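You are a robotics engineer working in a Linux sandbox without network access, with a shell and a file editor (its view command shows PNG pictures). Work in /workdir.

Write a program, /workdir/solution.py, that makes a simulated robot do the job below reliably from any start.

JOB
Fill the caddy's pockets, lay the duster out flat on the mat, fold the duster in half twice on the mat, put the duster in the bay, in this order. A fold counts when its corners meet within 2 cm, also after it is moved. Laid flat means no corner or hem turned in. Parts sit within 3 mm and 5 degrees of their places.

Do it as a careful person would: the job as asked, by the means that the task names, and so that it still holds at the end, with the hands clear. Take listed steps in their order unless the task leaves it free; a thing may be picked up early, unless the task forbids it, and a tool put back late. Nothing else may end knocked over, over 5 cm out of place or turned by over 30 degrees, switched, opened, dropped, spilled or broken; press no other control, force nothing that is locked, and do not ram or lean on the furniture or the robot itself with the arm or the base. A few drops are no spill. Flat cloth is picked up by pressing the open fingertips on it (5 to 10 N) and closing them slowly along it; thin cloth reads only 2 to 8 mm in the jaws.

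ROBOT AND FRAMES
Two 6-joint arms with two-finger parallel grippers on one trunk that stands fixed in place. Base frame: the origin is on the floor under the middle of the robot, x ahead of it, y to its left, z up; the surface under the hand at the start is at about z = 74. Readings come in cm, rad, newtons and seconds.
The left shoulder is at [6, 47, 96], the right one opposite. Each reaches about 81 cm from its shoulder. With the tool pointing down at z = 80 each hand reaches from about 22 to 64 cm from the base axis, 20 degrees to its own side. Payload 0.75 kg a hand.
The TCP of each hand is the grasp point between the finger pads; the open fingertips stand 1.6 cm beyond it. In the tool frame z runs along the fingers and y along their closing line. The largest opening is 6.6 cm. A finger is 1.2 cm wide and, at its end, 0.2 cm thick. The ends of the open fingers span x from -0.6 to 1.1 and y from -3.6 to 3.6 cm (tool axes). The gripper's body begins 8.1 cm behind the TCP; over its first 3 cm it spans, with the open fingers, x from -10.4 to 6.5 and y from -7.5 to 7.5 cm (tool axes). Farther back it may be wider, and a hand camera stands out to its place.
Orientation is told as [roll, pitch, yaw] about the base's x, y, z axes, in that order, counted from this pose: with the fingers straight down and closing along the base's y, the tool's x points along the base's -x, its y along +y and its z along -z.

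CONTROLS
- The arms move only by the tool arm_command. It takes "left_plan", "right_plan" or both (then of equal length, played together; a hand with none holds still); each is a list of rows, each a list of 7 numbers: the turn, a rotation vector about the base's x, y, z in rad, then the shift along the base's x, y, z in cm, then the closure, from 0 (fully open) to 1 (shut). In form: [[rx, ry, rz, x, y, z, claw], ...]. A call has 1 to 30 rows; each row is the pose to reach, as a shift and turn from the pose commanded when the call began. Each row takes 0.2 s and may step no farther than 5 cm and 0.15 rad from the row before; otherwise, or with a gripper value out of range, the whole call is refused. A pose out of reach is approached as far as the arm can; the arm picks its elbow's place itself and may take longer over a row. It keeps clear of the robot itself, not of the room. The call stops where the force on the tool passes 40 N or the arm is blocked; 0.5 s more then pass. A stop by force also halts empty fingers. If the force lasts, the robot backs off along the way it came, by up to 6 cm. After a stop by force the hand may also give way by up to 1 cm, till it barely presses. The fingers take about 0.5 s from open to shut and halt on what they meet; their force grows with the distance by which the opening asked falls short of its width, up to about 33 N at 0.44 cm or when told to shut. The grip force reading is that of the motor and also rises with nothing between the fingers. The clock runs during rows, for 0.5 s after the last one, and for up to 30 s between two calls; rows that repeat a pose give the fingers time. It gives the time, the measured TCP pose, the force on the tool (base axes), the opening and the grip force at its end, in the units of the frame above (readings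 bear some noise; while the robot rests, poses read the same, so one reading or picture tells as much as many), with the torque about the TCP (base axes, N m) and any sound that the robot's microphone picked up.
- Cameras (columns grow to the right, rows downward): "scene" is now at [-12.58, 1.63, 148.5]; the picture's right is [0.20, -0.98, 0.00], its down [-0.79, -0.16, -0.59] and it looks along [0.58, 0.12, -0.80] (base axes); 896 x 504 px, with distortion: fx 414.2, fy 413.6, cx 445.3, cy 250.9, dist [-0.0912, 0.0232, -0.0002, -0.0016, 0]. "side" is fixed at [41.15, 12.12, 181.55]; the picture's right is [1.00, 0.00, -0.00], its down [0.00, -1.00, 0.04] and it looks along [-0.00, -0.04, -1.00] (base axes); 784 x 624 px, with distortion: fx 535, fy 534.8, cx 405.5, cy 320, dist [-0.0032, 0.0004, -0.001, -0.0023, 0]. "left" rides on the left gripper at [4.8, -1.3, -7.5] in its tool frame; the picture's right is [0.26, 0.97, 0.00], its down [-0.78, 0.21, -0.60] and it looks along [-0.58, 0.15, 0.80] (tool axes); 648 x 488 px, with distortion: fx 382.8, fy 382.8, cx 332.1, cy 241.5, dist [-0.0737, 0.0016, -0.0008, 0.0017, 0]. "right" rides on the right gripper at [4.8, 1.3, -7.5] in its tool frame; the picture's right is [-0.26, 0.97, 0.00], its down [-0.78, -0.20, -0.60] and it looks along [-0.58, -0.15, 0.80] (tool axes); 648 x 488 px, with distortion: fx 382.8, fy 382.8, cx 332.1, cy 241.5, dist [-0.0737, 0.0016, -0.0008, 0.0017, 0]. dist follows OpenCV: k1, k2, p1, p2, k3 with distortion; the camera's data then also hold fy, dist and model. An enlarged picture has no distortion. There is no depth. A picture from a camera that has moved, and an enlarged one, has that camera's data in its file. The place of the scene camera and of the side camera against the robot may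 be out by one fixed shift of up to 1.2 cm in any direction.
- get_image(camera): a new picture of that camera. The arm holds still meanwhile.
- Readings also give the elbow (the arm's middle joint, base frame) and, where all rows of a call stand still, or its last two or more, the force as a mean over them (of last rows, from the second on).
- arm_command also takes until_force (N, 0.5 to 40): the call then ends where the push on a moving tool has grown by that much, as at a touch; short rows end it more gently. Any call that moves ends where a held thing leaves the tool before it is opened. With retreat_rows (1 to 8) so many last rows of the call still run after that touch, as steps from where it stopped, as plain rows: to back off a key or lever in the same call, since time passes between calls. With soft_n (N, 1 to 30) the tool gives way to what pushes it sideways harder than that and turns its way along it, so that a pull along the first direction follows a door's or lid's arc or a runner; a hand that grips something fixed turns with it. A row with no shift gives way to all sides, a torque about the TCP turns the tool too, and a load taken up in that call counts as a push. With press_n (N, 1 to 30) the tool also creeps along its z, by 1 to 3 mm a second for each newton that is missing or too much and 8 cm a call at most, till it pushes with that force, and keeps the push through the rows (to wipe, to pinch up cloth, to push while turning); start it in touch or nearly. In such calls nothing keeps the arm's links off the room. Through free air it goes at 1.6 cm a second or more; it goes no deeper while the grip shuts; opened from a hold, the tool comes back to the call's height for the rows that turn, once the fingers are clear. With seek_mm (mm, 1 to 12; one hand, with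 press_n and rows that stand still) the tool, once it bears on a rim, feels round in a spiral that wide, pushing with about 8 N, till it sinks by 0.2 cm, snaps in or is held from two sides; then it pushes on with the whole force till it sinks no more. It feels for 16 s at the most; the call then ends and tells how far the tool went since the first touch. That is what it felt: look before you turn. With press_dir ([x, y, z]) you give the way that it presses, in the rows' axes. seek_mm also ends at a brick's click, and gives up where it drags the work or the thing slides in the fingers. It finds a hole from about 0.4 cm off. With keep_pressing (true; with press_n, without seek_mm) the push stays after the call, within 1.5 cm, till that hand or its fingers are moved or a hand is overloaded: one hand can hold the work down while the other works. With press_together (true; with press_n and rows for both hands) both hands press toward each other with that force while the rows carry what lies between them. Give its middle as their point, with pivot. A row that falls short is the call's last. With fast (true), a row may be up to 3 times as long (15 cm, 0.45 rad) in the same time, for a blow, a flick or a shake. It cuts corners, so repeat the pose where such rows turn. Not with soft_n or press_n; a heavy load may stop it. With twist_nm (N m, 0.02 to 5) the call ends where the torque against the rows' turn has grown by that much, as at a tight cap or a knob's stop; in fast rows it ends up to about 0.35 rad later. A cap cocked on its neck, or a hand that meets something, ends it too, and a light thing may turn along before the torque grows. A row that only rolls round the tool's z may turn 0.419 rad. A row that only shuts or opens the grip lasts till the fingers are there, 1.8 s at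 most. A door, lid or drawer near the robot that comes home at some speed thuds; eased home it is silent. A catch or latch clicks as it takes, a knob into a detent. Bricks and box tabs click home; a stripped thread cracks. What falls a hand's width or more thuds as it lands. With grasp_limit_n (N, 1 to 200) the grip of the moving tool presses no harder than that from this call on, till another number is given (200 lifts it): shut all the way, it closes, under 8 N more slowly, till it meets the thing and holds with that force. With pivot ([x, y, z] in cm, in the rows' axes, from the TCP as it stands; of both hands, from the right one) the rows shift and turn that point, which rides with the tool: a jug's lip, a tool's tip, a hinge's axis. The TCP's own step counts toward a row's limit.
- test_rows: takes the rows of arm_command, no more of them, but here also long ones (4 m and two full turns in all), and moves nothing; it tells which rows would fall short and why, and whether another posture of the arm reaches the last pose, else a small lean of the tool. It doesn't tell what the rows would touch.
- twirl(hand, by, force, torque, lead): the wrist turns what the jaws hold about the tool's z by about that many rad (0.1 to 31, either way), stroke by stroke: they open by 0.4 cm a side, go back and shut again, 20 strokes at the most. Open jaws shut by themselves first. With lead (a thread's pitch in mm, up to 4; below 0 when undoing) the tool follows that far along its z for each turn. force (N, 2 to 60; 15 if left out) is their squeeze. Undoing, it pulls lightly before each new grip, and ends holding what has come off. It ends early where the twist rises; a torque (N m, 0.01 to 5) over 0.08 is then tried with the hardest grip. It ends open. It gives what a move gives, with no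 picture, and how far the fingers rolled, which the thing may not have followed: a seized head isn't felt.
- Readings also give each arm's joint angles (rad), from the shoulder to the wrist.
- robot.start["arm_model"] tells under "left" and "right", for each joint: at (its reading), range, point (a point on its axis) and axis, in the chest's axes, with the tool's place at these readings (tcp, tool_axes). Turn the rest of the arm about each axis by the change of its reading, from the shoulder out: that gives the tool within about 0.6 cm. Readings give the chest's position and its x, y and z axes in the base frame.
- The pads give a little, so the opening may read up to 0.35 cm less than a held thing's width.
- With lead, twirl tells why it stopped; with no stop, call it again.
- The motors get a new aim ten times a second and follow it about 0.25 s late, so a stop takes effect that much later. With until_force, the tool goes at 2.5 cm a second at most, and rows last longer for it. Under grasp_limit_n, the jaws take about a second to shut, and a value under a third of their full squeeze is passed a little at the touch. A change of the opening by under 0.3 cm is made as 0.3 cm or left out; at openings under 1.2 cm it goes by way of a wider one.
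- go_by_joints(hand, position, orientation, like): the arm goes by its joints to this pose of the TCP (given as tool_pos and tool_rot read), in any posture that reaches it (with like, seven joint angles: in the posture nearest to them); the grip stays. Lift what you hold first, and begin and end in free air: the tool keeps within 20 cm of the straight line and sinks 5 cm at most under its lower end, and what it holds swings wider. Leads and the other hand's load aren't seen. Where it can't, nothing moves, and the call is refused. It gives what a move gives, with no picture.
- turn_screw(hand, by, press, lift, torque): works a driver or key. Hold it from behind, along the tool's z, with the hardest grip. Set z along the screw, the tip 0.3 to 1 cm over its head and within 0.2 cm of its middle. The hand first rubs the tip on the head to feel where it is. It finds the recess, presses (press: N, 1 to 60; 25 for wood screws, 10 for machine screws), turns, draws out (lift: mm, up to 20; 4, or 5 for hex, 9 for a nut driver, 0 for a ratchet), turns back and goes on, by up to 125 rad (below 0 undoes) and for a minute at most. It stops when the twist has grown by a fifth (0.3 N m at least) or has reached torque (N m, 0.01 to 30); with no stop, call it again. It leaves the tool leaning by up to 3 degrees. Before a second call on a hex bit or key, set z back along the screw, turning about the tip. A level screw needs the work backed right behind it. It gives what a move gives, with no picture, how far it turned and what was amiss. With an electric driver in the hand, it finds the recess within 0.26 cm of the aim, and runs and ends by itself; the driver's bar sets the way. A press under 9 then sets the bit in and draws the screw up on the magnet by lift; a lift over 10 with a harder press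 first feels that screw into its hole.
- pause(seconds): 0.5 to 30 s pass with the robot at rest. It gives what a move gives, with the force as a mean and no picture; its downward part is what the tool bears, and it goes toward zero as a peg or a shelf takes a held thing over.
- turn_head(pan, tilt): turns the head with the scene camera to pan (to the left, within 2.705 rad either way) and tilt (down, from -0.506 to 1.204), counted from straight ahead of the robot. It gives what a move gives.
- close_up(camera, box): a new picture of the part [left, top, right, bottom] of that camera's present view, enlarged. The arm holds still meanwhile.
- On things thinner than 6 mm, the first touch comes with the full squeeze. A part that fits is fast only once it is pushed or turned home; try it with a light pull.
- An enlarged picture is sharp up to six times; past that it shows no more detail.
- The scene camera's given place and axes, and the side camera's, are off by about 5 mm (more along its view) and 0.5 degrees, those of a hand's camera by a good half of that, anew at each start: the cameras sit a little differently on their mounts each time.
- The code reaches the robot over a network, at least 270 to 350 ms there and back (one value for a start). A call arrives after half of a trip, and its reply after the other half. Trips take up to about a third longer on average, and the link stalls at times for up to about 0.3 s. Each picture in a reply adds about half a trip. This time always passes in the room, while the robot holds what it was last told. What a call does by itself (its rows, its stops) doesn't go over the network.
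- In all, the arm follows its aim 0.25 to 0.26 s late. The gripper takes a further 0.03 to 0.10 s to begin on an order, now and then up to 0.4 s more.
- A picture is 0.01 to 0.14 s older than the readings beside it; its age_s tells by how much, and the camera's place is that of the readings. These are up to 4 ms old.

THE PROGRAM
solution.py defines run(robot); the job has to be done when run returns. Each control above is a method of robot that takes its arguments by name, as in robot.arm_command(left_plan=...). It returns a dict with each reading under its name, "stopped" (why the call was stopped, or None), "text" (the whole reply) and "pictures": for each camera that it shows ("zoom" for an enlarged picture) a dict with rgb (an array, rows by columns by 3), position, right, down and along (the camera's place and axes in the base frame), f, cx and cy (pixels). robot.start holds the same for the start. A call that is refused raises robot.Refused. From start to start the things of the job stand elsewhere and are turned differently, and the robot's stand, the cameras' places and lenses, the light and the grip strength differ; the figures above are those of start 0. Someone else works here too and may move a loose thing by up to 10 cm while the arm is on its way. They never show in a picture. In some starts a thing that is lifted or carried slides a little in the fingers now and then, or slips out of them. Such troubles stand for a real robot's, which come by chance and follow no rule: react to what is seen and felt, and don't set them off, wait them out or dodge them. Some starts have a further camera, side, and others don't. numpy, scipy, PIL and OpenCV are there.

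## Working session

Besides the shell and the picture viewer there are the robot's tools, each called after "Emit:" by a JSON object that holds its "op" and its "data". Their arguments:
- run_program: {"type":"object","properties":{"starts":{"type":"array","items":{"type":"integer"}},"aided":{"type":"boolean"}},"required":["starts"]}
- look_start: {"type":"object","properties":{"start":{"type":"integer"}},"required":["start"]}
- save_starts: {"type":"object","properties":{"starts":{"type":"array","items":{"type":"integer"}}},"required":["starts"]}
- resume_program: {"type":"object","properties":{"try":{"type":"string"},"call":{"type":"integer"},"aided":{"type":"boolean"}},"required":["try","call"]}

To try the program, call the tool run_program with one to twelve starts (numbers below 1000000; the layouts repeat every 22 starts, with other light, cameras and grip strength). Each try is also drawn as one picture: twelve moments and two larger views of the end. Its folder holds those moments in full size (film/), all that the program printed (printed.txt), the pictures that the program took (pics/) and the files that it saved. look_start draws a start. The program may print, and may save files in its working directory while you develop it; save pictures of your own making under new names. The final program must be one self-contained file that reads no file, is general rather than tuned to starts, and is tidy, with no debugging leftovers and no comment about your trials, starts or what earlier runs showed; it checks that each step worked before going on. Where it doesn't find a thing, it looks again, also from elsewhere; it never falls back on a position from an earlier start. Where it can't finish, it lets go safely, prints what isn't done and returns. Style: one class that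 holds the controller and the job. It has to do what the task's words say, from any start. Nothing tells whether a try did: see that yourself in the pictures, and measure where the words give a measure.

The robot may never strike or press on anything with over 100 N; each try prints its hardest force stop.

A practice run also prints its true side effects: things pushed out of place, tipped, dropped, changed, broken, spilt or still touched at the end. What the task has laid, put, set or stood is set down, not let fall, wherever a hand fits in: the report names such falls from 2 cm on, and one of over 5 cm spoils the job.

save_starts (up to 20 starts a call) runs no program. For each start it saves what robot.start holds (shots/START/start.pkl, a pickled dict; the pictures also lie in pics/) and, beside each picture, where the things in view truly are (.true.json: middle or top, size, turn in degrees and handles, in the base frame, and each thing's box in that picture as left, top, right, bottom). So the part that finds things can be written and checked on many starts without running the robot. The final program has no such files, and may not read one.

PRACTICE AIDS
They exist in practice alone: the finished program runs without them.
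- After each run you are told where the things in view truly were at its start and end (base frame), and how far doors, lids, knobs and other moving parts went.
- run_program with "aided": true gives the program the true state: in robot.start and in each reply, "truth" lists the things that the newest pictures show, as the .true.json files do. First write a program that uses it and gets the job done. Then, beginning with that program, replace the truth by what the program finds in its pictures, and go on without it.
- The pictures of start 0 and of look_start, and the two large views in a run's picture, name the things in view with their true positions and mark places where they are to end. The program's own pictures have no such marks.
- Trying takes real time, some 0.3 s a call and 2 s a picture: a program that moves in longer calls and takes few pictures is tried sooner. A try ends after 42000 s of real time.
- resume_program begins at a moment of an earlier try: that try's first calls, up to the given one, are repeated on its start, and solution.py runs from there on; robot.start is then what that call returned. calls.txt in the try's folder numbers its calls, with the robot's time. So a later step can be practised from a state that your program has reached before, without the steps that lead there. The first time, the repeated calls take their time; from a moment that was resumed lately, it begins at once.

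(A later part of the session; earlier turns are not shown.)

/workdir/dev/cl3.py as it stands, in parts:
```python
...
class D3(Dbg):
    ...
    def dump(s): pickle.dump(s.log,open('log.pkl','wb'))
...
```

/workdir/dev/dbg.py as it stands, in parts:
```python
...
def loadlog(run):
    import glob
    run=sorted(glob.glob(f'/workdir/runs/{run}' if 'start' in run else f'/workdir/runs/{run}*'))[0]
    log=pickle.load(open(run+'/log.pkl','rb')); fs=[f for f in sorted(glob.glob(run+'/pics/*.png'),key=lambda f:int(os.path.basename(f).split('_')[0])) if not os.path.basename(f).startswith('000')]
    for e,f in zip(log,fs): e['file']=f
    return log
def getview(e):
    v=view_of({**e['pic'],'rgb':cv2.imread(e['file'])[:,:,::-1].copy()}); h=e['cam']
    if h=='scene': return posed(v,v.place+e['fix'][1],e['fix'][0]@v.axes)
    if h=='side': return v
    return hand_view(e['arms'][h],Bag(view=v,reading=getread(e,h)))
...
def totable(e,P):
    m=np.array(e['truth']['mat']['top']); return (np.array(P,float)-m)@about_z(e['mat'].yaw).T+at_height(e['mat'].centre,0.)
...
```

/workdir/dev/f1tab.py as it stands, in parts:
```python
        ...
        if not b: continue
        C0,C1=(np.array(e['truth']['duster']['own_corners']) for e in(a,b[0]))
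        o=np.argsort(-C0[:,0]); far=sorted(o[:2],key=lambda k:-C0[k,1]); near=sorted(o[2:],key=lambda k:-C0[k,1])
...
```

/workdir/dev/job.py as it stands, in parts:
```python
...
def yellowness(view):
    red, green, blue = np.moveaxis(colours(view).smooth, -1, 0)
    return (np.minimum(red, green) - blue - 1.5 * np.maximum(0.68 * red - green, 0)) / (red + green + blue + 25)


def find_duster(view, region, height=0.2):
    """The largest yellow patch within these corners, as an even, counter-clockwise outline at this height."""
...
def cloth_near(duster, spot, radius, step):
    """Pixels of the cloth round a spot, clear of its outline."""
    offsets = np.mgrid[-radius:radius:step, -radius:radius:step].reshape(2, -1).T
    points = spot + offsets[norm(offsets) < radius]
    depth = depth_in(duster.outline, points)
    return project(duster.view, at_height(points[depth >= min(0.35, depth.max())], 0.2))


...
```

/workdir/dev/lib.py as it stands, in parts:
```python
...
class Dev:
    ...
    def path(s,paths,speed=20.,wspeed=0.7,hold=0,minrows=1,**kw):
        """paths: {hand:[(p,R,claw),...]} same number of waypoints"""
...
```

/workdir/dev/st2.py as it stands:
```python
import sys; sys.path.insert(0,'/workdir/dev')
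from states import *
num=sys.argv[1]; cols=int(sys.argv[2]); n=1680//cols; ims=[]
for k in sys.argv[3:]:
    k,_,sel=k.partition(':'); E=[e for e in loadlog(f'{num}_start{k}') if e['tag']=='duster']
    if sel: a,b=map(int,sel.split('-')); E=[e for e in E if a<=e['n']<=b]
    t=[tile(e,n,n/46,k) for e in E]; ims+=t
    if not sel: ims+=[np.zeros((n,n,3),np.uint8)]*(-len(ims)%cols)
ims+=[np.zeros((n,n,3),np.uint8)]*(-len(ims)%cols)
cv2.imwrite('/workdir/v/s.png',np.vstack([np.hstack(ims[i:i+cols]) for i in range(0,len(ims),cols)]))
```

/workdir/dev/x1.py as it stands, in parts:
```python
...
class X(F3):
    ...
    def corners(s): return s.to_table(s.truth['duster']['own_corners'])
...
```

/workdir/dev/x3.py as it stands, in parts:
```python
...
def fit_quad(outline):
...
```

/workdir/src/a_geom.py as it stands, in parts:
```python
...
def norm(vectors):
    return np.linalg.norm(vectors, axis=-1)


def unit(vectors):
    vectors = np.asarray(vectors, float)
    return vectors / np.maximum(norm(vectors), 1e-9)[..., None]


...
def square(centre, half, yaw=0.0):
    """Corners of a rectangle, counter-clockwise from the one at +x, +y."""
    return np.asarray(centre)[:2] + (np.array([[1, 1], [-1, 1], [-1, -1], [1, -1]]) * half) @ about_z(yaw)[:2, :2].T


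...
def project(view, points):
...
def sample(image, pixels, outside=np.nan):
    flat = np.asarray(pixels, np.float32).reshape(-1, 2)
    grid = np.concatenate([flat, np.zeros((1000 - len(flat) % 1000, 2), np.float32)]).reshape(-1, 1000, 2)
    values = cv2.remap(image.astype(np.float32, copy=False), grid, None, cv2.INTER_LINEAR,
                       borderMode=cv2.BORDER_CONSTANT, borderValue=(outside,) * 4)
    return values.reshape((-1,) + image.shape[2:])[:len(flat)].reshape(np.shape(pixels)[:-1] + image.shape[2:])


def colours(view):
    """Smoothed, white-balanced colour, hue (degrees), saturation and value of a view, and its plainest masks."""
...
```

View /workdir/v/s.png

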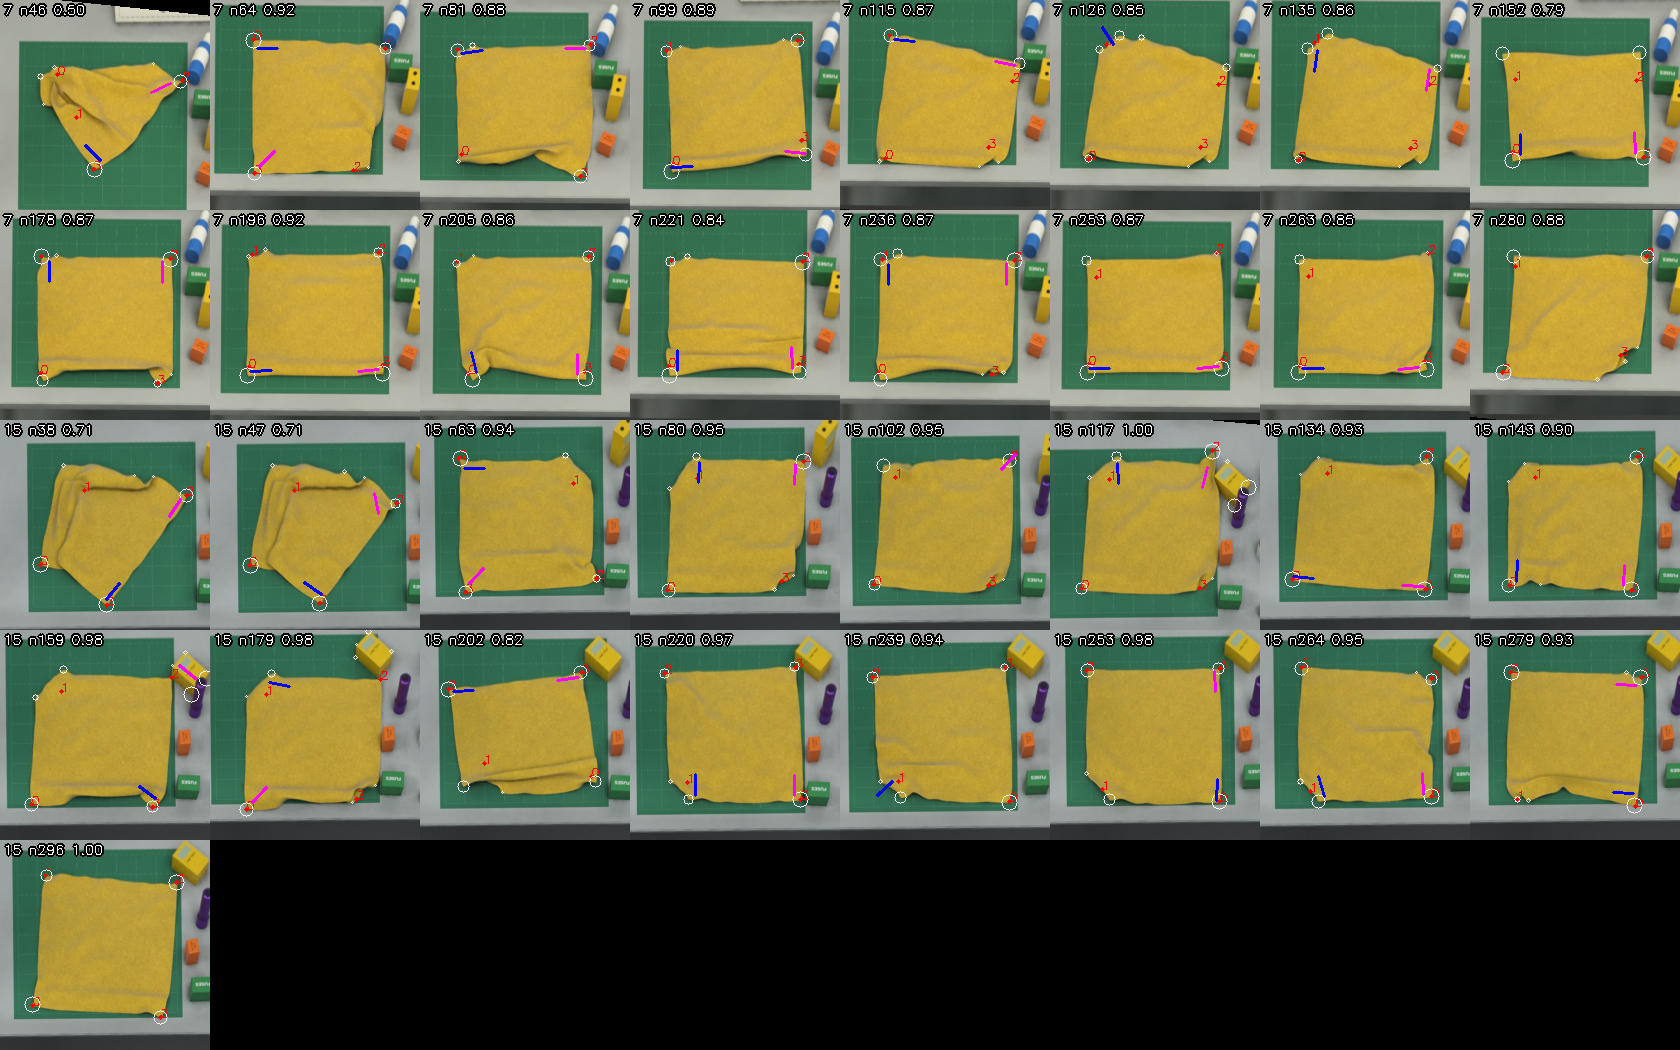

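```bash
cd /workdir; python3 dev/st2.py 050 8 8:34-143 16:37-189 19:36-308 6:45-208; grep -E "EAR|FLIP|MISSED" runs/050_start*/log.txt | sed -E 's#runs/050_start([0-9]+)/log.txt:\[([0-9]+)[^]]*\]#\1@\2#' | tr '\n' ';'
```

```text
11@149 MISSED;12@100 MISSED;13@80 EAR b 1.7 true s 1.2 side -0.4 z 1.2;15@43 MISSED;15@102 EAR b 1.3 true s 1.4 side 0.1 z 0.4;15@139 MISSED;15@239 EAR b 2.6 true s 5.0 side -0.8 z 0.1;15@258 MISSED;16@64 MISSED;16@87 EAR b 1.7 true s 2.7 side -0.1 z 0.1;16@101 EAR b 1.5 true s 1.4 side -0.1 z 0.1;16@138 MISSED;16@162 EAR b 1.4 true s 1.1 side 0.8 z 0.1;19@41 MISSED;19@45 EAR b 1.5 true s 1.3 side -0.2 z 0.1;19@68 EAR b 1.5 true s 2.6 side 0.6 z 0.1;19@83 EAR b 2.1 true s 3.7 side 0.4 z 0.1;19@183 EAR b 1.5 true s 1.2 side -0.9 z 0.1;19@198 EAR b 2.0 true s 2.5 side -0.6 z 0.1;19@207 FLIP;19@224 EAR b 1.3 true s 1.1 side 0.0 z 0.1;19@239 EAR b 1.8 true s 1.5 side -0.3 z 0.1;6@40 MISSED;6@92 EAR b 2.2 true s 3.9 side 0.2 z 0.1;6@118 EAR b 1.5 true s 3.5 side -1.3 z 0.1;6@134 EAR b 2.1 true s 1.9 side 0.6 z 0.1;6@143 FLIP;6@160 EAR b 1.5 true s 2.9 side -0.5 z 2.2;6@194 EAR b 1.4 true s 1.1 side -0.6 z 1.5;7@120 MISSED;7@126 EAR b 3.0 true s 3.1 side -1.2 z 0.1;7@201 MISSED;7@259 MISSED;8@73 EAR b 1.6 true s 2.4 side -0.0 z 0.1;8@99 EAR b 2.7 true s 5.2 side 0.1 z 0.1;8@108 FLIP;8@245 MISSED;8@266 EAR b 1.7 true s 3.2 side -0.1 z 2.6;8@299 EAR b 2.5 true s 2.0 side 1.1 z 0.9;9@96 MISSED;9@122 MISSED;
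```

View /workdir/v/s.png

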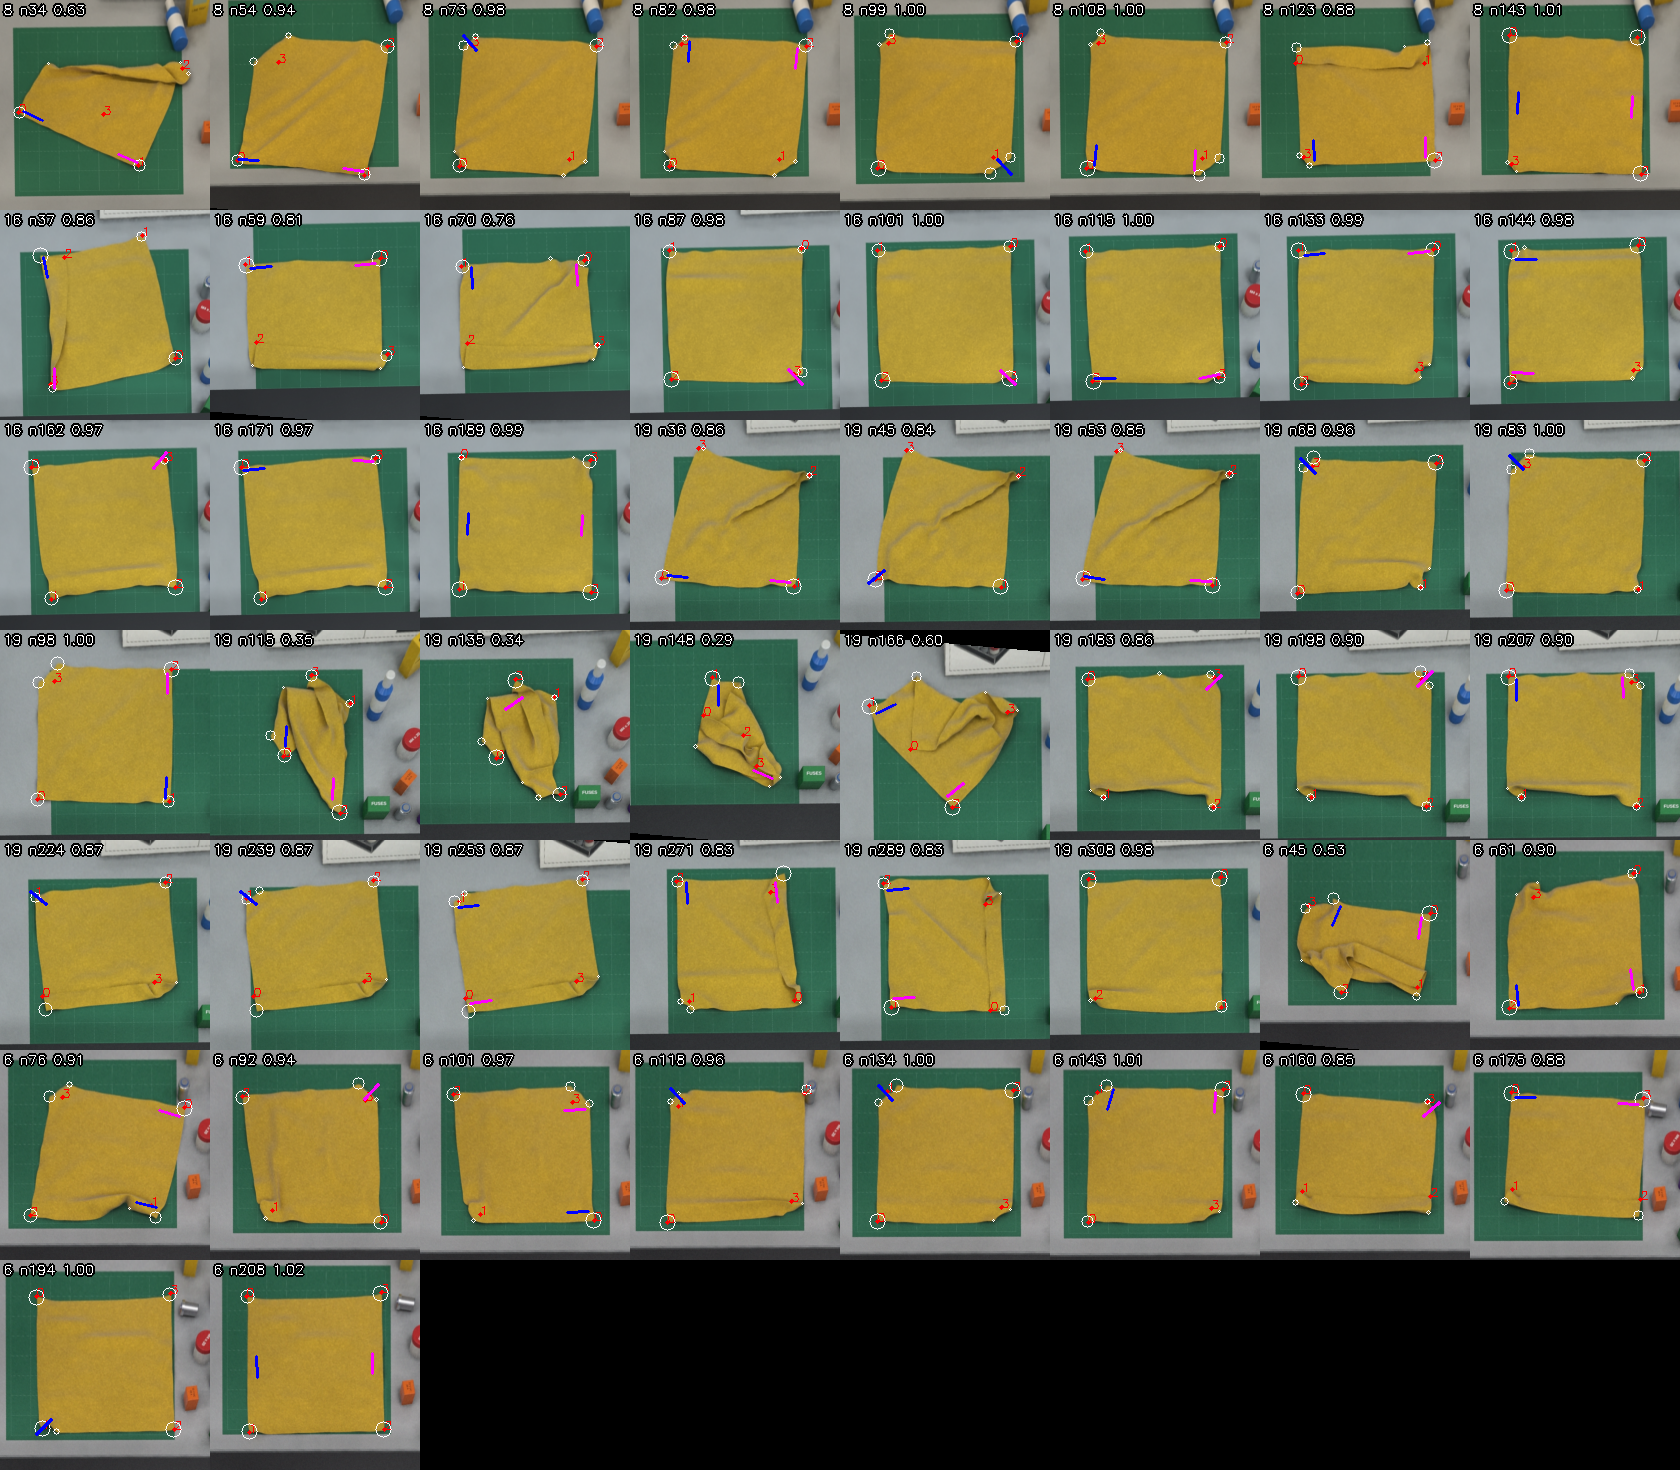

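```bash
cd /workdir; python3 - <<'E'
import glob,numpy as np
tot=0;slow=[]
for d in glob.glob('runs/050_start*'):
    T=[(int(l.split()[0]),float(l.split()[1])) for l in open(d+'/calls.txt') if l[0].isdigit()]
    tot+=T[-1][1]
    slow+=[(d[-7:],n,round(t-p)) for (n,t),(_,p) in zip(T[1:],T) if t-p>8]
print(tot,len(slow),sum(s[2] for s in slow),slow[:60])
E
sed -n 1,60p src/c_parts.py; grep -h "  up " runs/050_start*/log.txt | wc -l
```

```text
7803.6 67 648 [('_start7', 7, 9), ('_start7', 13, 9), ('_start7', 18, 9), ('_start7', 51, 14), ('_start7', 209, 9), ('_start7', 225, 9), ('_start7', 261, 12), ('_start6', 20, 10), ('_start6', 256, 9), ('start15', 7, 8), ('start15', 20, 9), ('start15', 25, 8), ('start15', 51, 8), ('start15', 85, 8), ('start15', 121, 8), ('start15', 163, 9), ('start15', 188, 8), ('start15', 283, 8), ('start13', 7, 9), ('start13', 67, 10), ('start13', 85, 9), ('start13', 117, 9), ('start13', 169, 9), ('start14', 20, 19), ('start19', 7, 13), ('start19', 139, 9), ('start19', 152, 12), ('start19', 244, 8), ('start19', 293, 9), ('start10', 7, 9), ('start10', 89, 10), ('start10', 116, 14), ('start10', 123, 9), ('start10', 174, 9), ('start10', 192, 14), ('start10', 224, 10), ('_start9', 7, 9), ('_start9', 42, 8), ('_start9', 76, 9), ('_start9', 130, 9), ('_start9', 284, 9), ('start12', 7, 9), ('start12', 58, 8), ('start12', 80, 8), ('start12', 110, 9), ('start12', 170, 9), ('start12', 198, 9), ('start12', 217, 8), ('start12', 220, 9), ('start11', 7, 9), ('start11', 44, 10), ('start11', 71, 10), ('start11', 81, 10), ('start11', 91, 9), ('start11', 109, 9), ('start11', 130, 12), ('start11', 131, 12), ('start16', 7, 9), ('start16', 66, 13), ('start16', 74, 9)]


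# ---------------------------------------------------------------- the caddy and its parts

# Hue and its tolerance, then the ranges of saturation and of value.
PAINTS = {"red": (0, 10, 0.45, 1, 40, 255), "orange": (21, 10, 0.5, 1, 50, 255), "yellow": (46, 10, 0.5, 1, 50, 255),
          "green": (128, 13, 0.3, 1, 25, 255), "blue": (215, 16, 0.3, 1, 40, 255), "purple": (270, 22, 0.25, 1, 15, 255),
          "ring": (220, 20, 0.14, 1, 40, 255), "white": (0, 180, 0, 0.22, 85, 255), "steel": (0, 180, 0, 0.35, 8, 255), "black": (0, 180, 0, 1, 0, 70)}
CADDY_HALF, CADDY_WALL, CADDY_HEIGHT = np.array([16.77, 10.63]), 0.3, 2.4
DIVIDER, FLOOR, RIM, RIM_WIDTH = -2.9, 0.4, 2.0, 0.38
BAY_MIDDLE, BAY_HALF = 6.8, np.array([9.4, 10.2])
# The turns and shifts that a fit may make.
RESTING, LEVEL, GRIPPED, SLID, LOOSE = np.array([[0, 0, 1, 1, 1, 0], [0, 0, 1, 1, 1, 1], [0, 0, 0, 1, 1, 1],
                                                 [0, 1, 0, 1, 1, 1], [1, 1, 1, 1, 1, 1]])
QUALITY = attrgetter("quality")


def perimeter(half, step):
    """Points round a circle of one half width or a rectangle of two, counter-clockwise."""
    if len(half) == 1:
        return half[0] * toward(np.linspace(0, 2 * np.pi, 40, endpoint=False)).T
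    corners = square([0, 0], half)
    return np.vstack([np.linspace(a, b, int(norm(b - a) / step), endpoint=False)
                      for a, b in zip(corners, np.roll(corners, -1, 0))])


def make_part(name, half, pocket, grip, key, *levels):
    """An upright body as a mesh. Levels are (height, half width, paint from there on), from the foot up."""
    levels = [(0, 0, levels[0][2]), *levels, (levels[-1][0], 0, None)]
    rings, paints = [], []
    for low, high in zip(levels, levels[1:]):
        count = int(np.ceil(norm(np.subtract(high[:2], low[:2])) / 0.3))
        rings += list(np.linspace(low[:2], high[:2], count, endpoint=False))
        paints += [PAINTS[low[2]]] * count
    rings, section = np.array(rings + [levels[-1][:2]]), perimeter(half, 0.3) / half[0]
    grid = np.dstack([rings[:, 1, None, None] * section, np.tile(rings[:, :1], len(section))])
    ahead = np.roll(grid, -1, 1)
    normals = unit(np.cross(ahead[1:] - grid[:-1], grid[1:] - ahead[:-1]))
    faces = np.arange(normals.size // 3).reshape(normals.shape[:2])
    half = np.array(half)
    part = Bag(name=name, half=half, foot=half * levels[1][1] / half[0], height=rings[-1, 0], pocket=np.array(pocket),
               grip=grip, widths=2 * half * rings[rings[:, 0] > grip, 1].max() / half[0], key=PAINTS[key],
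               rings=rings, normals=normals.reshape(-1, 3), paints=np.repeat(paints, len(section), 0) * 1.0,
               middles=(grid[1:] + grid[:-1] + ahead[1:] + ahead[:-1]).reshape(-1, 3) / 4)
    starts, ends = (np.vstack([a.reshape(-1, 3), b.reshape(-1, 3)]) for a, b in ((grid[1:-1], grid[:-1]), (ahead[1:-1], grid[1:])))
    part.sides = np.stack([np.r_[faces[1:].ravel(), np.roll(faces, 1, 1).ravel()], np.r_[faces[:-1].ravel(), faces.ravel()]], 1)
    part.points, part.tangents = (starts + ends) / 2, unit(ends - starts)
    left, right = part.sides.T
    part.convex = np.sum(np.cross(part.normals[left], part.normals[right]) * part.tangents, 1) > 1e-3
    part.painted = np.any(part.paints[left] != part.paints[right], 1)
    part.creased = np.sum(part.normals[left] * part.normals[right], 1) < 0.5
    return part


def make_box(name, half, height, pocket, grip, paint):
    return make_part(name, half, pocket, grip, paint, (0, half[0], paint), (height, half[0], paint))


# In the leaflet's order, each with its pocket in the caddy's frame and the height of the fingertips on it.
PARTS = [
220
```

```bash
cd /workdir; sed -n 1,75p runs/050_start7/log.txt | cut -c1-200 | grep -v quad
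```

```text
[3|p1|t5|r13] LOOK 0.25 at [ 5.31 18.26] [ 9.54 25.28] -14 [3.35 0.47 2.27 5.4 ] 3.36 true 0.22 top 6.4 [9.4, 13.3, 12.3, 12.4, 22.1, 3.5]
[3|p1|t5|r13] TRAIL left
[6|p1|t13|r50]   at l e=[ 0.02 -0.05  0.  ] lean=-1 F=2.0
[9|p1|t26|r147]   up l [57.74 35.52 74.66] o=0.0 g=23.6
[12|p1|t30|r176]   at l e=[-0.03  0.01  0.02] lean=-1 F=1.5
[14|p1|t41|r262]   up l [57.56 34.32 74.87] o=0.0 g=2.0
[17|p1|t46|r301]   at l e=[0.09 0.04 0.1 ] lean=-1 F=2.5
[19|p1|t56|r409]   up l [57.55 33.34 75.38] o=0.47 g=12.2
[23|p1|t68|r518]   down l [41.75 27.83 75.56] o=0.39
[27|p2|t75|r558] LOOK 0.29 at [-13.31  12.84] [ 9.23 27.45] -8 [2.29 3.12 2.25 2.21] 2.21 true 0.3 top 4.3 [2.5, 21.3, 12.2, 10.2, 22.4, 9.3]
[27|p2|t75|r558] pair (np.float64(0.45), np.float64(1.0))
[30|p2|t85|r598]   at l e=[ 0.04 -0.07  0.08] lean=16 F=8.4 r e=[ 0.15  0.14 -0.01] lean=19 F=0.7
[31|p2|t88|r631]    STOPPED stopped in row 7 (left hand): the held thing left the tool; the commanded pose is now the measured one
[33|p2|t90|r660]   up l [38.74 31.79 76.43] o=0.29 g=30.3 r [36.25  9.99 75.64] o=0.23 g=29.5
[33|p2|t90|r660] SPREAD 1.0 False 0
[37|p2|t98|r727]   width 27.6
[41|p2|t107|r799]   down l [57.96 18.43 75.45] o=0.33 r [58.47 -7.69 75.35] o=0.23
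[46|p3|t117|r861] LOOK 0.50 at [ 5.77 -1.53] [20.96 23.91] 37 [ 3.35  0.12  4.81 10.03] 5.92 true 0.47 top 4.0 [10.3, 24.5, 27.2, 22.4, 27.4, 12.1]
[46|p3|t117|r861] pair (np.float64(0.72), np.float64(-1.0))
[50|p3|t128|r890]   at l e=[-0.18  0.01 -0.06] lean=26 F=2.6 r e=[ 0.   -0.1  -0.16] lean=-29 F=1.2
[52|p3|t143|r991]   up l [44.08 10.31 75.1 ] o=0.2 g=30.2 r [58.4  -5.27 74.23] o=0.2 g=30.2
[52|p3|t143|r991] SPREAD -1.0 False 0
[55|p3|t152|r1055]   width 24.6
[59|p3|t161|r1122]   down l [38.23 17.23 75.31] o=0.2 r [37.92 -6.48 75.17] o=0.2
[64|p4|t172|r1164] LOOK 0.92 at [-3.94 -4.06] [28.58 28.47] -1 [0.16 0.95 3.03 1.41] 2.47 true 0.92 top 2.1 [29.1, 27.6, 21.8, 29.4, 36.0, 39.9]
[64|p4|t172|r1164] pair (np.float64(0.88), np.float64(-1.0))
[67|p4|t182|r1182]   at l e=[-0.22 -0.01 -0.16] lean=-8 F=3.6 r e=[-0.05 -0.2  -0.29] lean=37 F=2.0
[69|p4|t188|r1227]   up l [58.83 14.95 74.67] o=0.23 g=30.0 r [35.32 14.56 74.01] o=0.29 g=30.4
[69|p4|t188|r1227] SPREAD -1.0 True 0
[71|p4|t196|r1273]   width 24.8
[75|p4|t206|r1335]   down l [38.3  17.56 75.36] o=0.23 r [37.96 -6.66 75.52] o=0.21
[81|p5|t216|r1377] LOOK 0.88 at [-2.04 -4.55] [25.5  29.45] 1 [0.75 0.57 4.05 0.25] 3.16 true 0.89 top 2.7 [23.1, 29.2, 29.0, 26.5, 37.2, 38.8]
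[81|p5|t216|r1377] pair (np.float64(0.82), np.float64(1.0))
[84|p5|t226|r1397]   at l e=[-0.05 -0.09 -0.05] lean=13 F=0.4 r e=[ 0.09  0.13 -0.05] lean=37 F=1.5
[86|p5|t230|r1428]   up l [59.72 13.31 74.93] o=0.21 g=29.0 r [61.5  -5.1  77.32] o=0.2 g=30.0
[86|p5|t230|r1428] SPREAD 1.0 True M
[88|p5|t236|r1460]   width 20.4
[99|p6|t257|r1569] LOOK 0.89 at [-0.29 -1.99] [26.21 29.41] 4 [0.42 0.52 1.22 0.28] 1.59 true 0.89 top 1.9 [25.0, 28.9, 21.5, 28.8, 38.5, 35.5]
[99|p6|t257|r1570] pair (np.float64(0.96), np.float64(-1.0))
[102|p6|t266|r1589]   at l e=[-0.11  0.19 -0.04] lean=-1 F=3.9 r e=[-0.04  0.03  0.01] lean=-1 F=1.0
[104|p6|t270|r1620]   up l [36.69 16.34 75.59] o=0.43 g=30.2 r [40.37 -5.57 74.73] o=1.01 g=27.5
[104|p6|t270|r1620] SPREAD -1.0 True K
[107|p6|t276|r1676]   width 24.5
[115|p7|t292|r1785] LOOK 0.87 at [-5.86 -3.36] [26.19 29.24] -8 [0.48 1.49 2.98 1.88] 2.82 true 0.85 top 2.1 [26.8, 28.7, 15.4, 22.8, 32.7, 32.6]
[115|p7|t292|r1785] pair (np.float64(1.04), np.float64(1.0))
[118|p7|t300|r1801]   at l e=[ 0.1   0.09 -0.01] lean=9 F=2.4 r e=[0.33 0.38 1.27] lean=16 F=0.7
[120|p7|t305|r1821]   up l [58.41 12.69 74.53] o=0.22 g=29.8 r [53.98 -7.03 75.89] o=0.0 g=23.5
[120|p7|t305|r1821] MISSED
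[120|p7|t305|r1821]   down l [58.41 12.69 74.53] o=0.22 r [53.98 -7.03 75.89] o=0.0
[126|p8|t316|r1853] LOOK 0.85 at [-4.74 -2.76] [26.05 28.92] -9 [2.38 0.53 2.79 2.77] 2.89 true 0.83 top 2.1 [25.6, 26.2, 14.5, 24.7, 33.0, 30.6]
[126|p8|t316|r1853] EAR b 3.0 true s 3.1 side -1.2 z 0.1
[129|p8|t323|r1870]   at l e=[ 0.06 -0.07  0.23] lean=13 F=2.8
[132|p9|t328|r1886]   up l [60.51 16.33 75.13] o=0.0 g=23.4
[135|p10|t333|r1896] LOOK 0.86 at [-4.59 -2.71] [26.28 29.11] -8 [2.11 0.36 2.74 3.2 ] 2.78 true 0.84 top 2.1 [26.0, 26.8, 14.5, 24.7, 33.0, 31.3]
[135|p10|t333|r1896] pair (np.float64(0.61), np.float64(1.0))
[138|p10|t342|r1917]   at l e=[ 0.29 -0.02  0.18] lean=16 F=1.1 r e=[-0.08 -0.04 -0.06] lean=16 F=2.1
[140|p10|t348|r1959]   up l [55.72 16.68 75.03] o=0.23 g=29.9 r [51.35 -8.48 74.58] o=0.22 g=29.9
[140|p10|t348|r1959] SPREAD 1.0 False 0
[142|p10|t353|r1993]   width 27.2
[146|p10|t362|r2054]   down l [57.27 18.67 74.96] o=0.25 r [57.59 -6.93 75.45] o=0.22
[152|p11|t373|r2096] LOOK 0.79 at [-1.05 -2.4 ] [22.81 29.69] 1 [0.95 1.   0.27 0.55] 1.37 true 0.75 top 2.4 [16.0, 26.6, 16.9, 28.8, 31.5, 32.9]
[152|p11|t373|r2097] pair (np.float64(1.16), np.float64(-1.0))
[155|p11|t381|r2113]   at l e=[ 0.06 -0.05 -0.08] lean=16 F=2.3 r e=[-0.04  0.04 -0.01] lean=16 F=2.2
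[157|p11|t387|r2149]   up l [41.38 17.8  75.64] o=0.0 g=23.8 r [41.26 -7.7  74.66] o=0.23 g=29.9
[160|p11|t392|r2174]   at l e=[-0.24  0.18 -0.11] lean=16 F=1.7
```

```bash
cd /workdir; python3 - <<'E'
import glob,re,collections
C=collections.Counter()
for d in glob.glob('runs/0[45][7890]_start*'):
    L=[l.partition('] ')[2].strip() for l in open(d+'/log.txt')]
    for i,l in enumerate(L):
        kind=None
        if l.startswith('FOLD1'): kind='fold1'
        elif l.startswith('pair'):
            nxt=next((m for m in L[i+1:] if m.startswith(('SPREAD','MISSED','LOOK','TRAIL'))),'')
            kind='fin' if nxt.startswith('MISSED') or (nxt.startswith('SPREAD') and nxt.split()[-1] in 'HJKM' and 'True' in nxt) else 'rough'
            if nxt.startswith('TRAIL'): kind=None
        if kind:
            up=next((m for m in L[i+1:] if m.startswith('up ')),None)
            if up:
                for h,o in re.findall(r'([lr]) \[[^]]*\] o=([0-9.]+)',up): C[kind,h,float(o)>.08]+=1
for k in sorted(C): print(k,C[k])
E
grep -h -B3 MISSED runs/0[45][890]_start*/log.txt | grep -E " at | up " | sed -E 's/^\[[^]]*\] *//' | cut -c1-150 | head -50
```

```text
('fin', 'l', False) 36
('fin', 'l', True) 104
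('fin', 'r', False) 26
('fin', 'r', True) 114
('fold1', 'l', False) 1
('fold1', 'l', True) 39
('fold1', 'r', True) 40
('rough', 'l', False) 67
('rough', 'l', True) 413
('rough', 'r', False) 73
('rough', 'r', True) 407
at l e=[ 0.02 -0.03  0.05] lean=-1 F=1.2 r e=[-0.32 -0.23 -0.24] lean=-1 F=1.0
up l [30.04  2.51 75.  ] o=0.0 g=21.8 r [ 29.88 -19.07  75.64] o=0.19 g=28.6
at l e=[ 0.09 -0.08  0.21] lean=33 F=1.6 r e=[ 0.05 -0.02  0.06] lean=-1 F=1.0
up l [55.17  2.35 77.03] o=0.24 g=27.9 r [ 56.23 -17.88  74.75] o=0.0 g=21.6
at l e=[-0.02 -0.01  0.02] lean=-1 F=2.5 r e=[-0.28 -0.24 -0.22] lean=-1 F=2.3
up l [33.93  3.96 75.05] o=0.0 g=17.4 r [ 30.37 -16.5   75.48] o=0.0 g=21.8
at l e=[ 0.04 -0.06 -0.01] lean=-1 F=2.0 r e=[0.07 0.07 0.01] lean=-1 F=0.7
up l [39.31 16.55 75.43] o=0.17 g=33.2 r [35.31 -3.76 75.17] o=0.0 g=26.2
at l e=[ 0.01 -0.04 -0.08] lean=-1 F=4.8 r e=[ 3.52  3.53 16.72] lean=26 F=13.0
up l [55.72 15.77 74.79] o=0.0 g=17.2 r [64.35  1.4  94.01] o=0.0 g=17.7
at l e=[ 0.08 -0.24 -0.02] lean=-1 F=2.2 r e=[-0.03  0.05 -0.1 ] lean=13 F=1.0
up l [56.3  15.   74.85] o=0.0 g=17.6 r [53.91 -5.93 74.67] o=0.22 g=21.8
at l e=[ 0.04 -0.24 -0.1 ] lean=-1 F=0.0 r e=[-0.14 -0.06 -0.23] lean=-1 F=1.3
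up l [47.17  6.54 74.72] o=0.0 g=26.2 r [ 48.38 -13.74  74.62] o=0.17 g=32.9
at l e=[-0.04 -0.03 -0.03] lean=-1 F=1.0 r e=[-0.02 -0.02  0.04] lean=-1 F=1.1
up l [28.63 15.92 75.78] o=0.0 g=0.0 r [28.61 -5.42 75.31] o=0.37 g=29.2
at l e=[-0.06  0.05 -0.08] lean=2 F=1.0 r e=[-0.06 -0.17 -0.12] lean=2 F=1.6
up l [55.7  13.16 74.75] o=0.0 g=23.4 r [51.53 -7.87 75.4 ] o=0.22 g=30.3
at l e=[-0.15  0.2  -0.13] lean=-1 F=2.6 r e=[0.12 0.05 0.  ] lean=-1 F=1.2
up l [30.08 17.41 75.62] o=0.0 g=0.1 r [26.85 -3.35 75.19] o=0.19 g=29.8
at l e=[-0.09 -0.06  0.  ] lean=-1 F=1.8 r e=[-0.2   0.06  0.01] lean=-1 F=1.3
up l [27.98 18.28 75.87] o=0.19 g=33.0 r [26.99 -2.59 74.84] o=0.0 g=26.1
at l e=[ 0.06 -0.03  0.08] lean=-1 F=2.3 r e=[ 0.01 -0.05 -0.1 ] lean=16 F=2.8
up l [53.18 18.09 74.92] o=0.19 g=32.7 r [52.78 -3.34 74.65] o=0.0 g=25.5
at l e=[ 0.   -0.03 -0.06] lean=-1 F=1.7 r e=[ 0.16  0.21 -0.05] lean=13 F=3.0
up l [55.37 14.23 74.89] o=0.0 g=25.6 r [55.08 -6.2  76.62] o=0.19 g=33.1
at l e=[ 0.03 -0.07 -0.08] lean=2 F=2.5 r e=[ 0.01  0.15 -0.02] lean=13 F=1.4
up l [52.06  8.9  74.79] o=0.0 g=24.8 r [ 53.82 -12.06  74.41] o=0.21 g=32.4
at l e=[-0.   -0.17  0.12] lean=-1 F=0.9 r e=[-0.3  -0.41 -0.34] lean=-1 F=2.0
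up l [26.42  5.6  75.37] o=0.0 g=24.6 r [ 28.23 -15.41  75.43] o=0.21 g=32.1
at l e=[ 0.04 -0.07  0.06] lean=-1 F=1.3 r e=[-0.04  0.2  -0.02] lean=-1 F=1.6
up l [29.64  1.7  74.96] o=0.0 g=24.6 r [ 33.41 -18.42  75.67] o=0.15 g=32.1
at l e=[-0.23  0.16 -0.3 ] lean=13 F=1.1 r e=[-0.08  0.03 -0.18] lean=2 F=2.8
up l [55.27  7.59 74.98] o=0.0 g=24.4 r [ 55.93 -12.64  74.69] o=0.22 g=33.4
at l e=[-0.15  0.13 -0.07] lean=-1 F=3.0 r e=[-0.07 -0.11  0.02] lean=-1 F=2.3
up l [27.53 12.91 75.72] o=0.22 g=32.6 r [27.06 -8.64 75.47] o=0.06 g=0.1
at l e=[0.15 0.08 0.04] lean=40 F=1.1 r e=[-0.18  0.04 -0.17] lean=-1 F=3.0
up l [58.31 -1.55 80.29] o=0.0 g=26.2 r [ 56.42 -20.35  74.75] o=0.19 g=33.0
at l e=[-0.07 -0.05 -0.01] lean=-1 F=0.6 r e=[0.11 0.01 0.01] lean=-1 F=1.4
up l [35.25 17.41 75.64] o=0.0 g=25.9 r [34.77 -3.66 74.97] o=0.0 g=26.0
at l e=[-0.06 -0.06 -0.01] lean=-1 F=2.1 r e=[ 0.09 -0.01  0.06] lean=6 F=1.2
up l [52.56 15.85 74.58] o=0.0 g=25.7 r [50.88 -5.06 74.87] o=0.0 g=26.0
at l e=[-0.18 -0.02 -0.06] lean=2 F=1.1 r e=[0.07 0.03 0.16] lean=2 F=1.8
up l [55.86 12.59 74.43] o=0.15 g=33.6 r [53.33 -9.05 75.27] o=0.0 g=23.1
at l e=[-0.16 -0.09 -0.07] lean=-1 F=1.5 r e=[-0.05 -0.03  0.11] lean=-1 F=1.7
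up l [30.92  0.38 74.88] o=0.0 g=21.8 r [ 29.86 -20.02  75.73] o=0.24 g=28.1
at l e=[ 0.07  0.08 -0.09] lean=-15 F=3.6 r e=[ 0.18  0.04 -0.01] lean=23 F=1.0
up l [ 33.64 -11.02  74.37] o=0.0 g=25.1 r [53.6  -9.19 74.86] o=0.21 g=33.4
at l e=[ 0.06 -0.09  0.02] lean=-1 F=1.2 r e=[-0.16 -0.06 -0.16] lean=-1 F=1.1
up l [24.85 18.81 76.07] o=0.17 g=33.3 r [24.48 -2.11 75.38] o=0.0 g=26.0
```

```bash
cd /workdir; grep -n "def " src/e_caddy.py; sed -n '/def blocks/,/^$/p;/def locate_caddy/,/^$/p;/def viewpoint/,/^$/p' src/e_caddy.py; sed -n 60,85p src/c_parts.py | cut -c1-160; cat dev/fake.py /tmp/t.py; cat solution.py
```

```text
4:    def pocket_pose(self, part):
7:    def is_seated(self, part):
13:    def locate_caddy(self):
25:    def recognise(self, view, hints):
42:    def viewpoint(self, hand, spot):
52:    def survey(self):
74:    def blocks(self, besides=None):
79:    def room(self, pose, gap, blocks):
84:    def pose_cost(self, hand, pose, gap, blocks):
94:    def can_approach(self, hand, pose, gap):
98:    def plan_move(self, hand, part, targets, rim=0.0, skews=(0.0,)):
116:    def plan_seating(self, part):
119:    def plan_aside(self, hand, part):
139:    def plan_next(self, loose):
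151:    def ferry(self, hand, path, gap, blocks, load=np.zeros((0, 3))):
162:    def holds_part(self, plan):
165:    def pick(self, plan):
203:    def check_hold(self, plan, view):
218:    def line_up(self, plan, target):
231:    def lower(self, plan, height):
233:        def short():
240:    def put(self, plan, target, rim):
268:    def move_part(self, plan):
285:    def fill_caddy(self):
    def locate_caddy(self):
        """Find the caddy with the scene camera. The picture that shows it, or None."""
        for half in ([25, 26], [32, 50]):
            view = self.scene(np.vstack([at_height(square(self.mat.centre + [-1, -36], half), z) for z in (0, 9)]))
            fit = fit_caddy(view, self.caddy, 0.6) if self.caddy else None
            if fit is None or fit.quality < 0.4:
                fit = find_caddy(view, self.mat)
            if fit.quality > 0.3:
                self.caddy = fit.pose
                return view
        return None

    def viewpoint(self, hand, spot):
        """A pose from which the hand's camera has a free view of a spot on the bench, or None."""
        arm = self.arms[hand]
        for lean in sorted(np.arange(-0.6, 0.8, 0.1), key=abs):
            axes = tool_axes(heading(spot[:2] - arm.shoulder[:2]), lean)
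            place = at_height(spot, 2.0) - axes @ (HAND_CAMERA + [-9, 0, 29])
            if place[2] > TABLE + 14 and reaches(arm, place, axes) and self.is_clear(place, axes, FULL_GAP):
                return place, axes
        return None

    def blocks(self, besides=None):
        """All that stands on the bench, as blocks (pose, half widths, height)."""
        parts = [part for part in PARTS if part.name in self.found and part is not besides]
        return [(self.found[part.name], part.half, part.height) for part in parts] + caddy_blocks(self.caddy)

PARTS = [
    make_part("screw pot", [2.15], [-12.85, -7.4], 2.1, "red",
              (0, 2.05, "white"), (2.9, 2.05, "red"), (2.9, 2.15, "red"), (4.08, 2.15, "red")),
    make_part("push switch", [1.25], [-12.85, -2.4], 2.2, "ring",
              (0, 1.04, "steel"), (3.0, 1.04, "steel"), (3.0, 1.25, "steel"), (3.36, 1.25, "steel"),
              (3.36, 0.85, "ring"), (3.5, 0.85, "ring"), (3.5, 0.64, "steel"), (3.6, 0.64, "steel")),
    make_box("lock relay", [1.15, 1.45], 3.8, [-12.85, 2.1], 2.0, "orange"),
    make_box("fuse case", [1.6, 2.3], 3.6, [-12.85, 7.4], 2.0, "green"),
    make_part("torch", [1.35], [-6.3, -6.8], 4.6, "purple", (0, 1.35, "purple"), (2.1, 1.35, "purple"),
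              (2.7, 1.1, "purple"), (7.3, 1.1, "purple"), (7.45, 0.6, "black"), (7.6, 0.58, "black")),
    make_box("line tester", [1.3, 2.1], 6.8, [-6.3, 0.0], 4.2, "yellow"),
    make_part("lens cleaner", [1.6], [-6.3, 6.8], 4.4, "blue", (0, 1.6, "blue"), (2.3, 1.6, "white"), (5.2, 1.6, "blue"),
              (6.55, 1.6, "blue"), (7.4, 0.9, "white"), (9.6, 0.9, "white"))]


def has_paint(rgb, paint):
    flat = np.nan_to_num(rgb, nan=-1).astype(np.float32).reshape(-1, 1, 3)
    hue, sat, val = np.moveaxis(cv2.cvtColor(flat, cv2.COLOR_RGB2HSV).reshape(rgb.shape), -1, 0)
    middle, spread, least_sat, most_sat, least_val, most_val = np.moveaxis(paint, -1, 0)
    return ((np.abs(wrap(hue - middle, 360)) <= spread) & (sat >= least_sat) & (sat <= most_sat)
            & (val >= least_val) & (val <= most_val))


def placed(pose, points):
    return pose[0] + np.asarray(points) @ pose[1].T

"a kinematic stand-in for the robot, to catch errors in dev code"
import sys; sys.path.insert(0,'/workdir/dev')
from dbg import *
class Fake:
    def __init__(s,n,pics):
        s.start=pickle.load(open(f'/workdir/shots/{n}/start.pkl','rb')); s.st={k:v for k,v in s.start.items() if k!='pictures'}; s.pics=pics; s.rows=0
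    def reply(s,**k): return {**s.st,'stopped':None,'text':'','pictures':{},**k}
    def arm_command(s,**k):
        for h in SIDE:
            if h+'_plan' in k:
                P=np.array(k[h+'_plan']); assert len(P)<=30; D=np.diff(np.vstack([np.zeros(7),P]),axis=0); assert norm(D[:,3:6]).max()<5.01
                r=P[-1]; s.st[h+'_tool_pos']=np.array(s.st[h+'_tool_pos'])+r[3:6]
                s.st[h+'_tool_rot']=(Rotation.from_rotvec(r[:3])*Rotation.from_euler('xyz',s.st[h+'_tool_rot'])).as_euler('xyz')
                s.st[h+'_opening']=max(.4,(1-r[6])*FULL_GAP); s.st[h+'_grasp_force']=30
        s.st['t']+=.2*len(P)+.9; return s.reply()
    def pause(s,seconds): return s.reply()
    def turn_head(s,**k): return s.reply()
    def get_image(s,camera,**k):
        e=s.pics[0]; return s.reply(pictures={camera:{**e['pic'],'rgb':cv2.imread(e['file'])[:,:,::-1].copy()}},truth=list(e['truth'].values()))
    def close_up(s,camera,box):
        r=s.get_image(camera); r['pictures']['zoom']=r['pictures'][camera]; return r
def fake(cls,n,run,calls):
    os.makedirs(f'/tmp/f_start{n}',exist_ok=True); os.chdir(f'/tmp/f_start{n}')
    E={e['n']:e for e in loadlog(run)}; r=Fake(n,[E[calls[0]]]); j=cls(r); e=E[calls[0]]
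    j.mat,j.scene_fix,j.arms=e['mat'],e['fix'],e['arms']; j.frame['scene']=pickle.load(open(f'/workdir/cache/{n}.pkl','rb'))[3]; j.plan={}; j.park(L,R_)
    return j,r,E
import sys; sys.path.insert(0,'/workdir/dev')
from fake import *
from x4 import *
for n,run,flat,strip,packet in((11,'048_start11',220,237,264),(14,'048_start14',101,117,None),(8,'048_start8',None,None,None)):
    E={e['n']:e for e in loadlog(run)}; D=[k for k,e in E.items() if e['tag']=='duster']
    op=lambda k:E[k]['truth']['duster']['lies_open']
    flat=flat or max(D,key=op); strip=strip or min(D,key=lambda k:abs(op(k)-.5)+(k<flat)); packet=packet or min(D,key=lambda k:abs(op(k)-.26)+(k<flat))
    j,r,E=fake(X4,n,run,[flat]); config(j,n)
    d=j.see_duster(); q=fit_quad(d.outline)
    for k in range(4): j.bend_back(q,k)
    j.laid=E[flat]['laid']; j.step(d,q); j.step(d,q)
    j.f1=[(0,.85,1.1)]; j.fold_lengthwise(j.flat_pinches(q) or P0) if n!=8 else None; j.far,j.near=[0,1],[2,3]; r.pics=[E[strip]]; sh=j.see_shape(); j.err1('f1'); j.nudge(2.5)
    sh.size[0]=14.4; sh.yaw=0.02; sh.centre=np.array([42,np.clip(9*np.sign(j.mat.centre[1]),j.mat.centre[1]-3.5,j.mat.centre[1]+3.5)])
    j.f2=[(*v,(0,.8,1.1)) for v in(T5,T8,S0)]; X4.spread_of=lambda s:1
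    for _ in range(3): j.fold_across(sh)
    r.pics=[E[packet]]; sh=j.see_shape(); sh.centre=np.array([44,min(7,j.mat.centre[1]+9)])
    for _ in range(3): j.stow_test(sh)
    print(n,''.join(l.split(']',1)[1][:170].rstrip()+'\n' for l in open('log.txt') if not any(w in l for w in('ERR','  at ','saved','  up ','quad','LOOK'))))
import sys; sys.path.insert(0,'/workdir/dev')
from y1 import *
def body(j):
    back(j,'/workdir/runs/050_start14/s81.pkl'); sh=j.see_shape(); out=toward(sh.yaw); j.note(sh.centre,sh.size)
    for dy,dx,force,step in ((0,3.5,20,.4),(-7.3,3.5,12,.4),(7.3,3.5,12,.2),(0,-1,28,.4)):
        sh=j.see_shape(); h=L if sh.centre[1]+dy>3 else R_
        j.hard(h,sh.centre+dx*out+dy*across(out),sh.yaw,force,step=step,hold=6); j.smooth_out([h],[0,0])
    j.see_shape()
run=guarded(Y,body)
```

```bash
cd /workdir; cat > /tmp/ears.py <<'E'
import sys,glob; sys.path.insert(0,'/workdir/dev')
from x3 import *
rows=[];ims=[]
for run in sorted(glob.glob('/workdir/runs/04[789]*')+glob.glob('/workdir/runs/050*')):
    for e in loadlog(os.path.basename(run)):
        if e['tag']!='duster' or 'file' not in e or e['truth']['duster']['lies_open']<.88: continue
        v=getview(e); d=find_duster(v,square(e['mat'].centre,[25,62])); q=fit_quad(d.outline); C=totable(e,e['truth']['duster']['own_corners'])
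        if q.skew>.25 or q.sides.min()<26.5: continue
        sm=colours(v).smooth; light=cv2.GaussianBlur(np.log(sm[...,0]+sm[...,1]+10),(0,0),.6); yel=yellowness(v); whole=cloth_near(d,d.centre,20,.7)
        for k in range(4):
            c=C[norm(C[:,:2]-q.corners[k]).argmin()]; off=norm(c[:2]-q.corners[k])
            if not(1.1<q.blunt[k]<4 or off>1.6): continue
            inward=unit(q.centre-q.corners[k]); P=cloth_near(d,q.corners[k]+(q.blunt[k]+.8)*inward,2.6,.15); l=sample(light,P,0)-np.median(sample(light,whole,0)); y=sample(yel,P,0)/np.median(sample(yel,whole,0))
            rows.append((run[-11:],e['n'],k,q.blunt[k],off,c[2]-74,np.percentile(l,2),np.percentile(l,98),np.percentile(y,4)))
            g=(np.arange(110)-55)/11; o=q.corners[k]+3*inward
            im=np.nan_to_num(sample(v.rgb,project(v,np.stack(np.broadcast_arrays(o[0]-g[:,None],o[1]-g[None,:],74.2),-1)))).astype(np.uint8)[:,:,::-1].copy()
            cv2.putText(im,'z%.1f o%.1f b%.1f'%(c[2]-74,off,q.blunt[k]),(1,10),0,.36,(255,255,255),1); cv2.putText(im,'%.2f %.2f'%(rows[-1][6],rows[-1][8]),(1,105),0,.36,(255,255,255),1); ims.append((c[2]-74,im))
pickle.dump(rows,open('/tmp/ears.pkl','wb'))
ims=[i for _,i in sorted(ims,key=lambda a:a[0])]; print(len(ims)); ims=ims[:60]+ims[-90:] if len(ims)>150 else ims; ims+=[np.zeros_like(ims[0])]*(-len(ims)%15)
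cv2.imwrite('/workdir/v/s.png',np.vstack([np.hstack(ims[i:i+15]) for i in range(0,len(ims),15)]))
E
python3 /tmp/ears.py
```

```text
278
```

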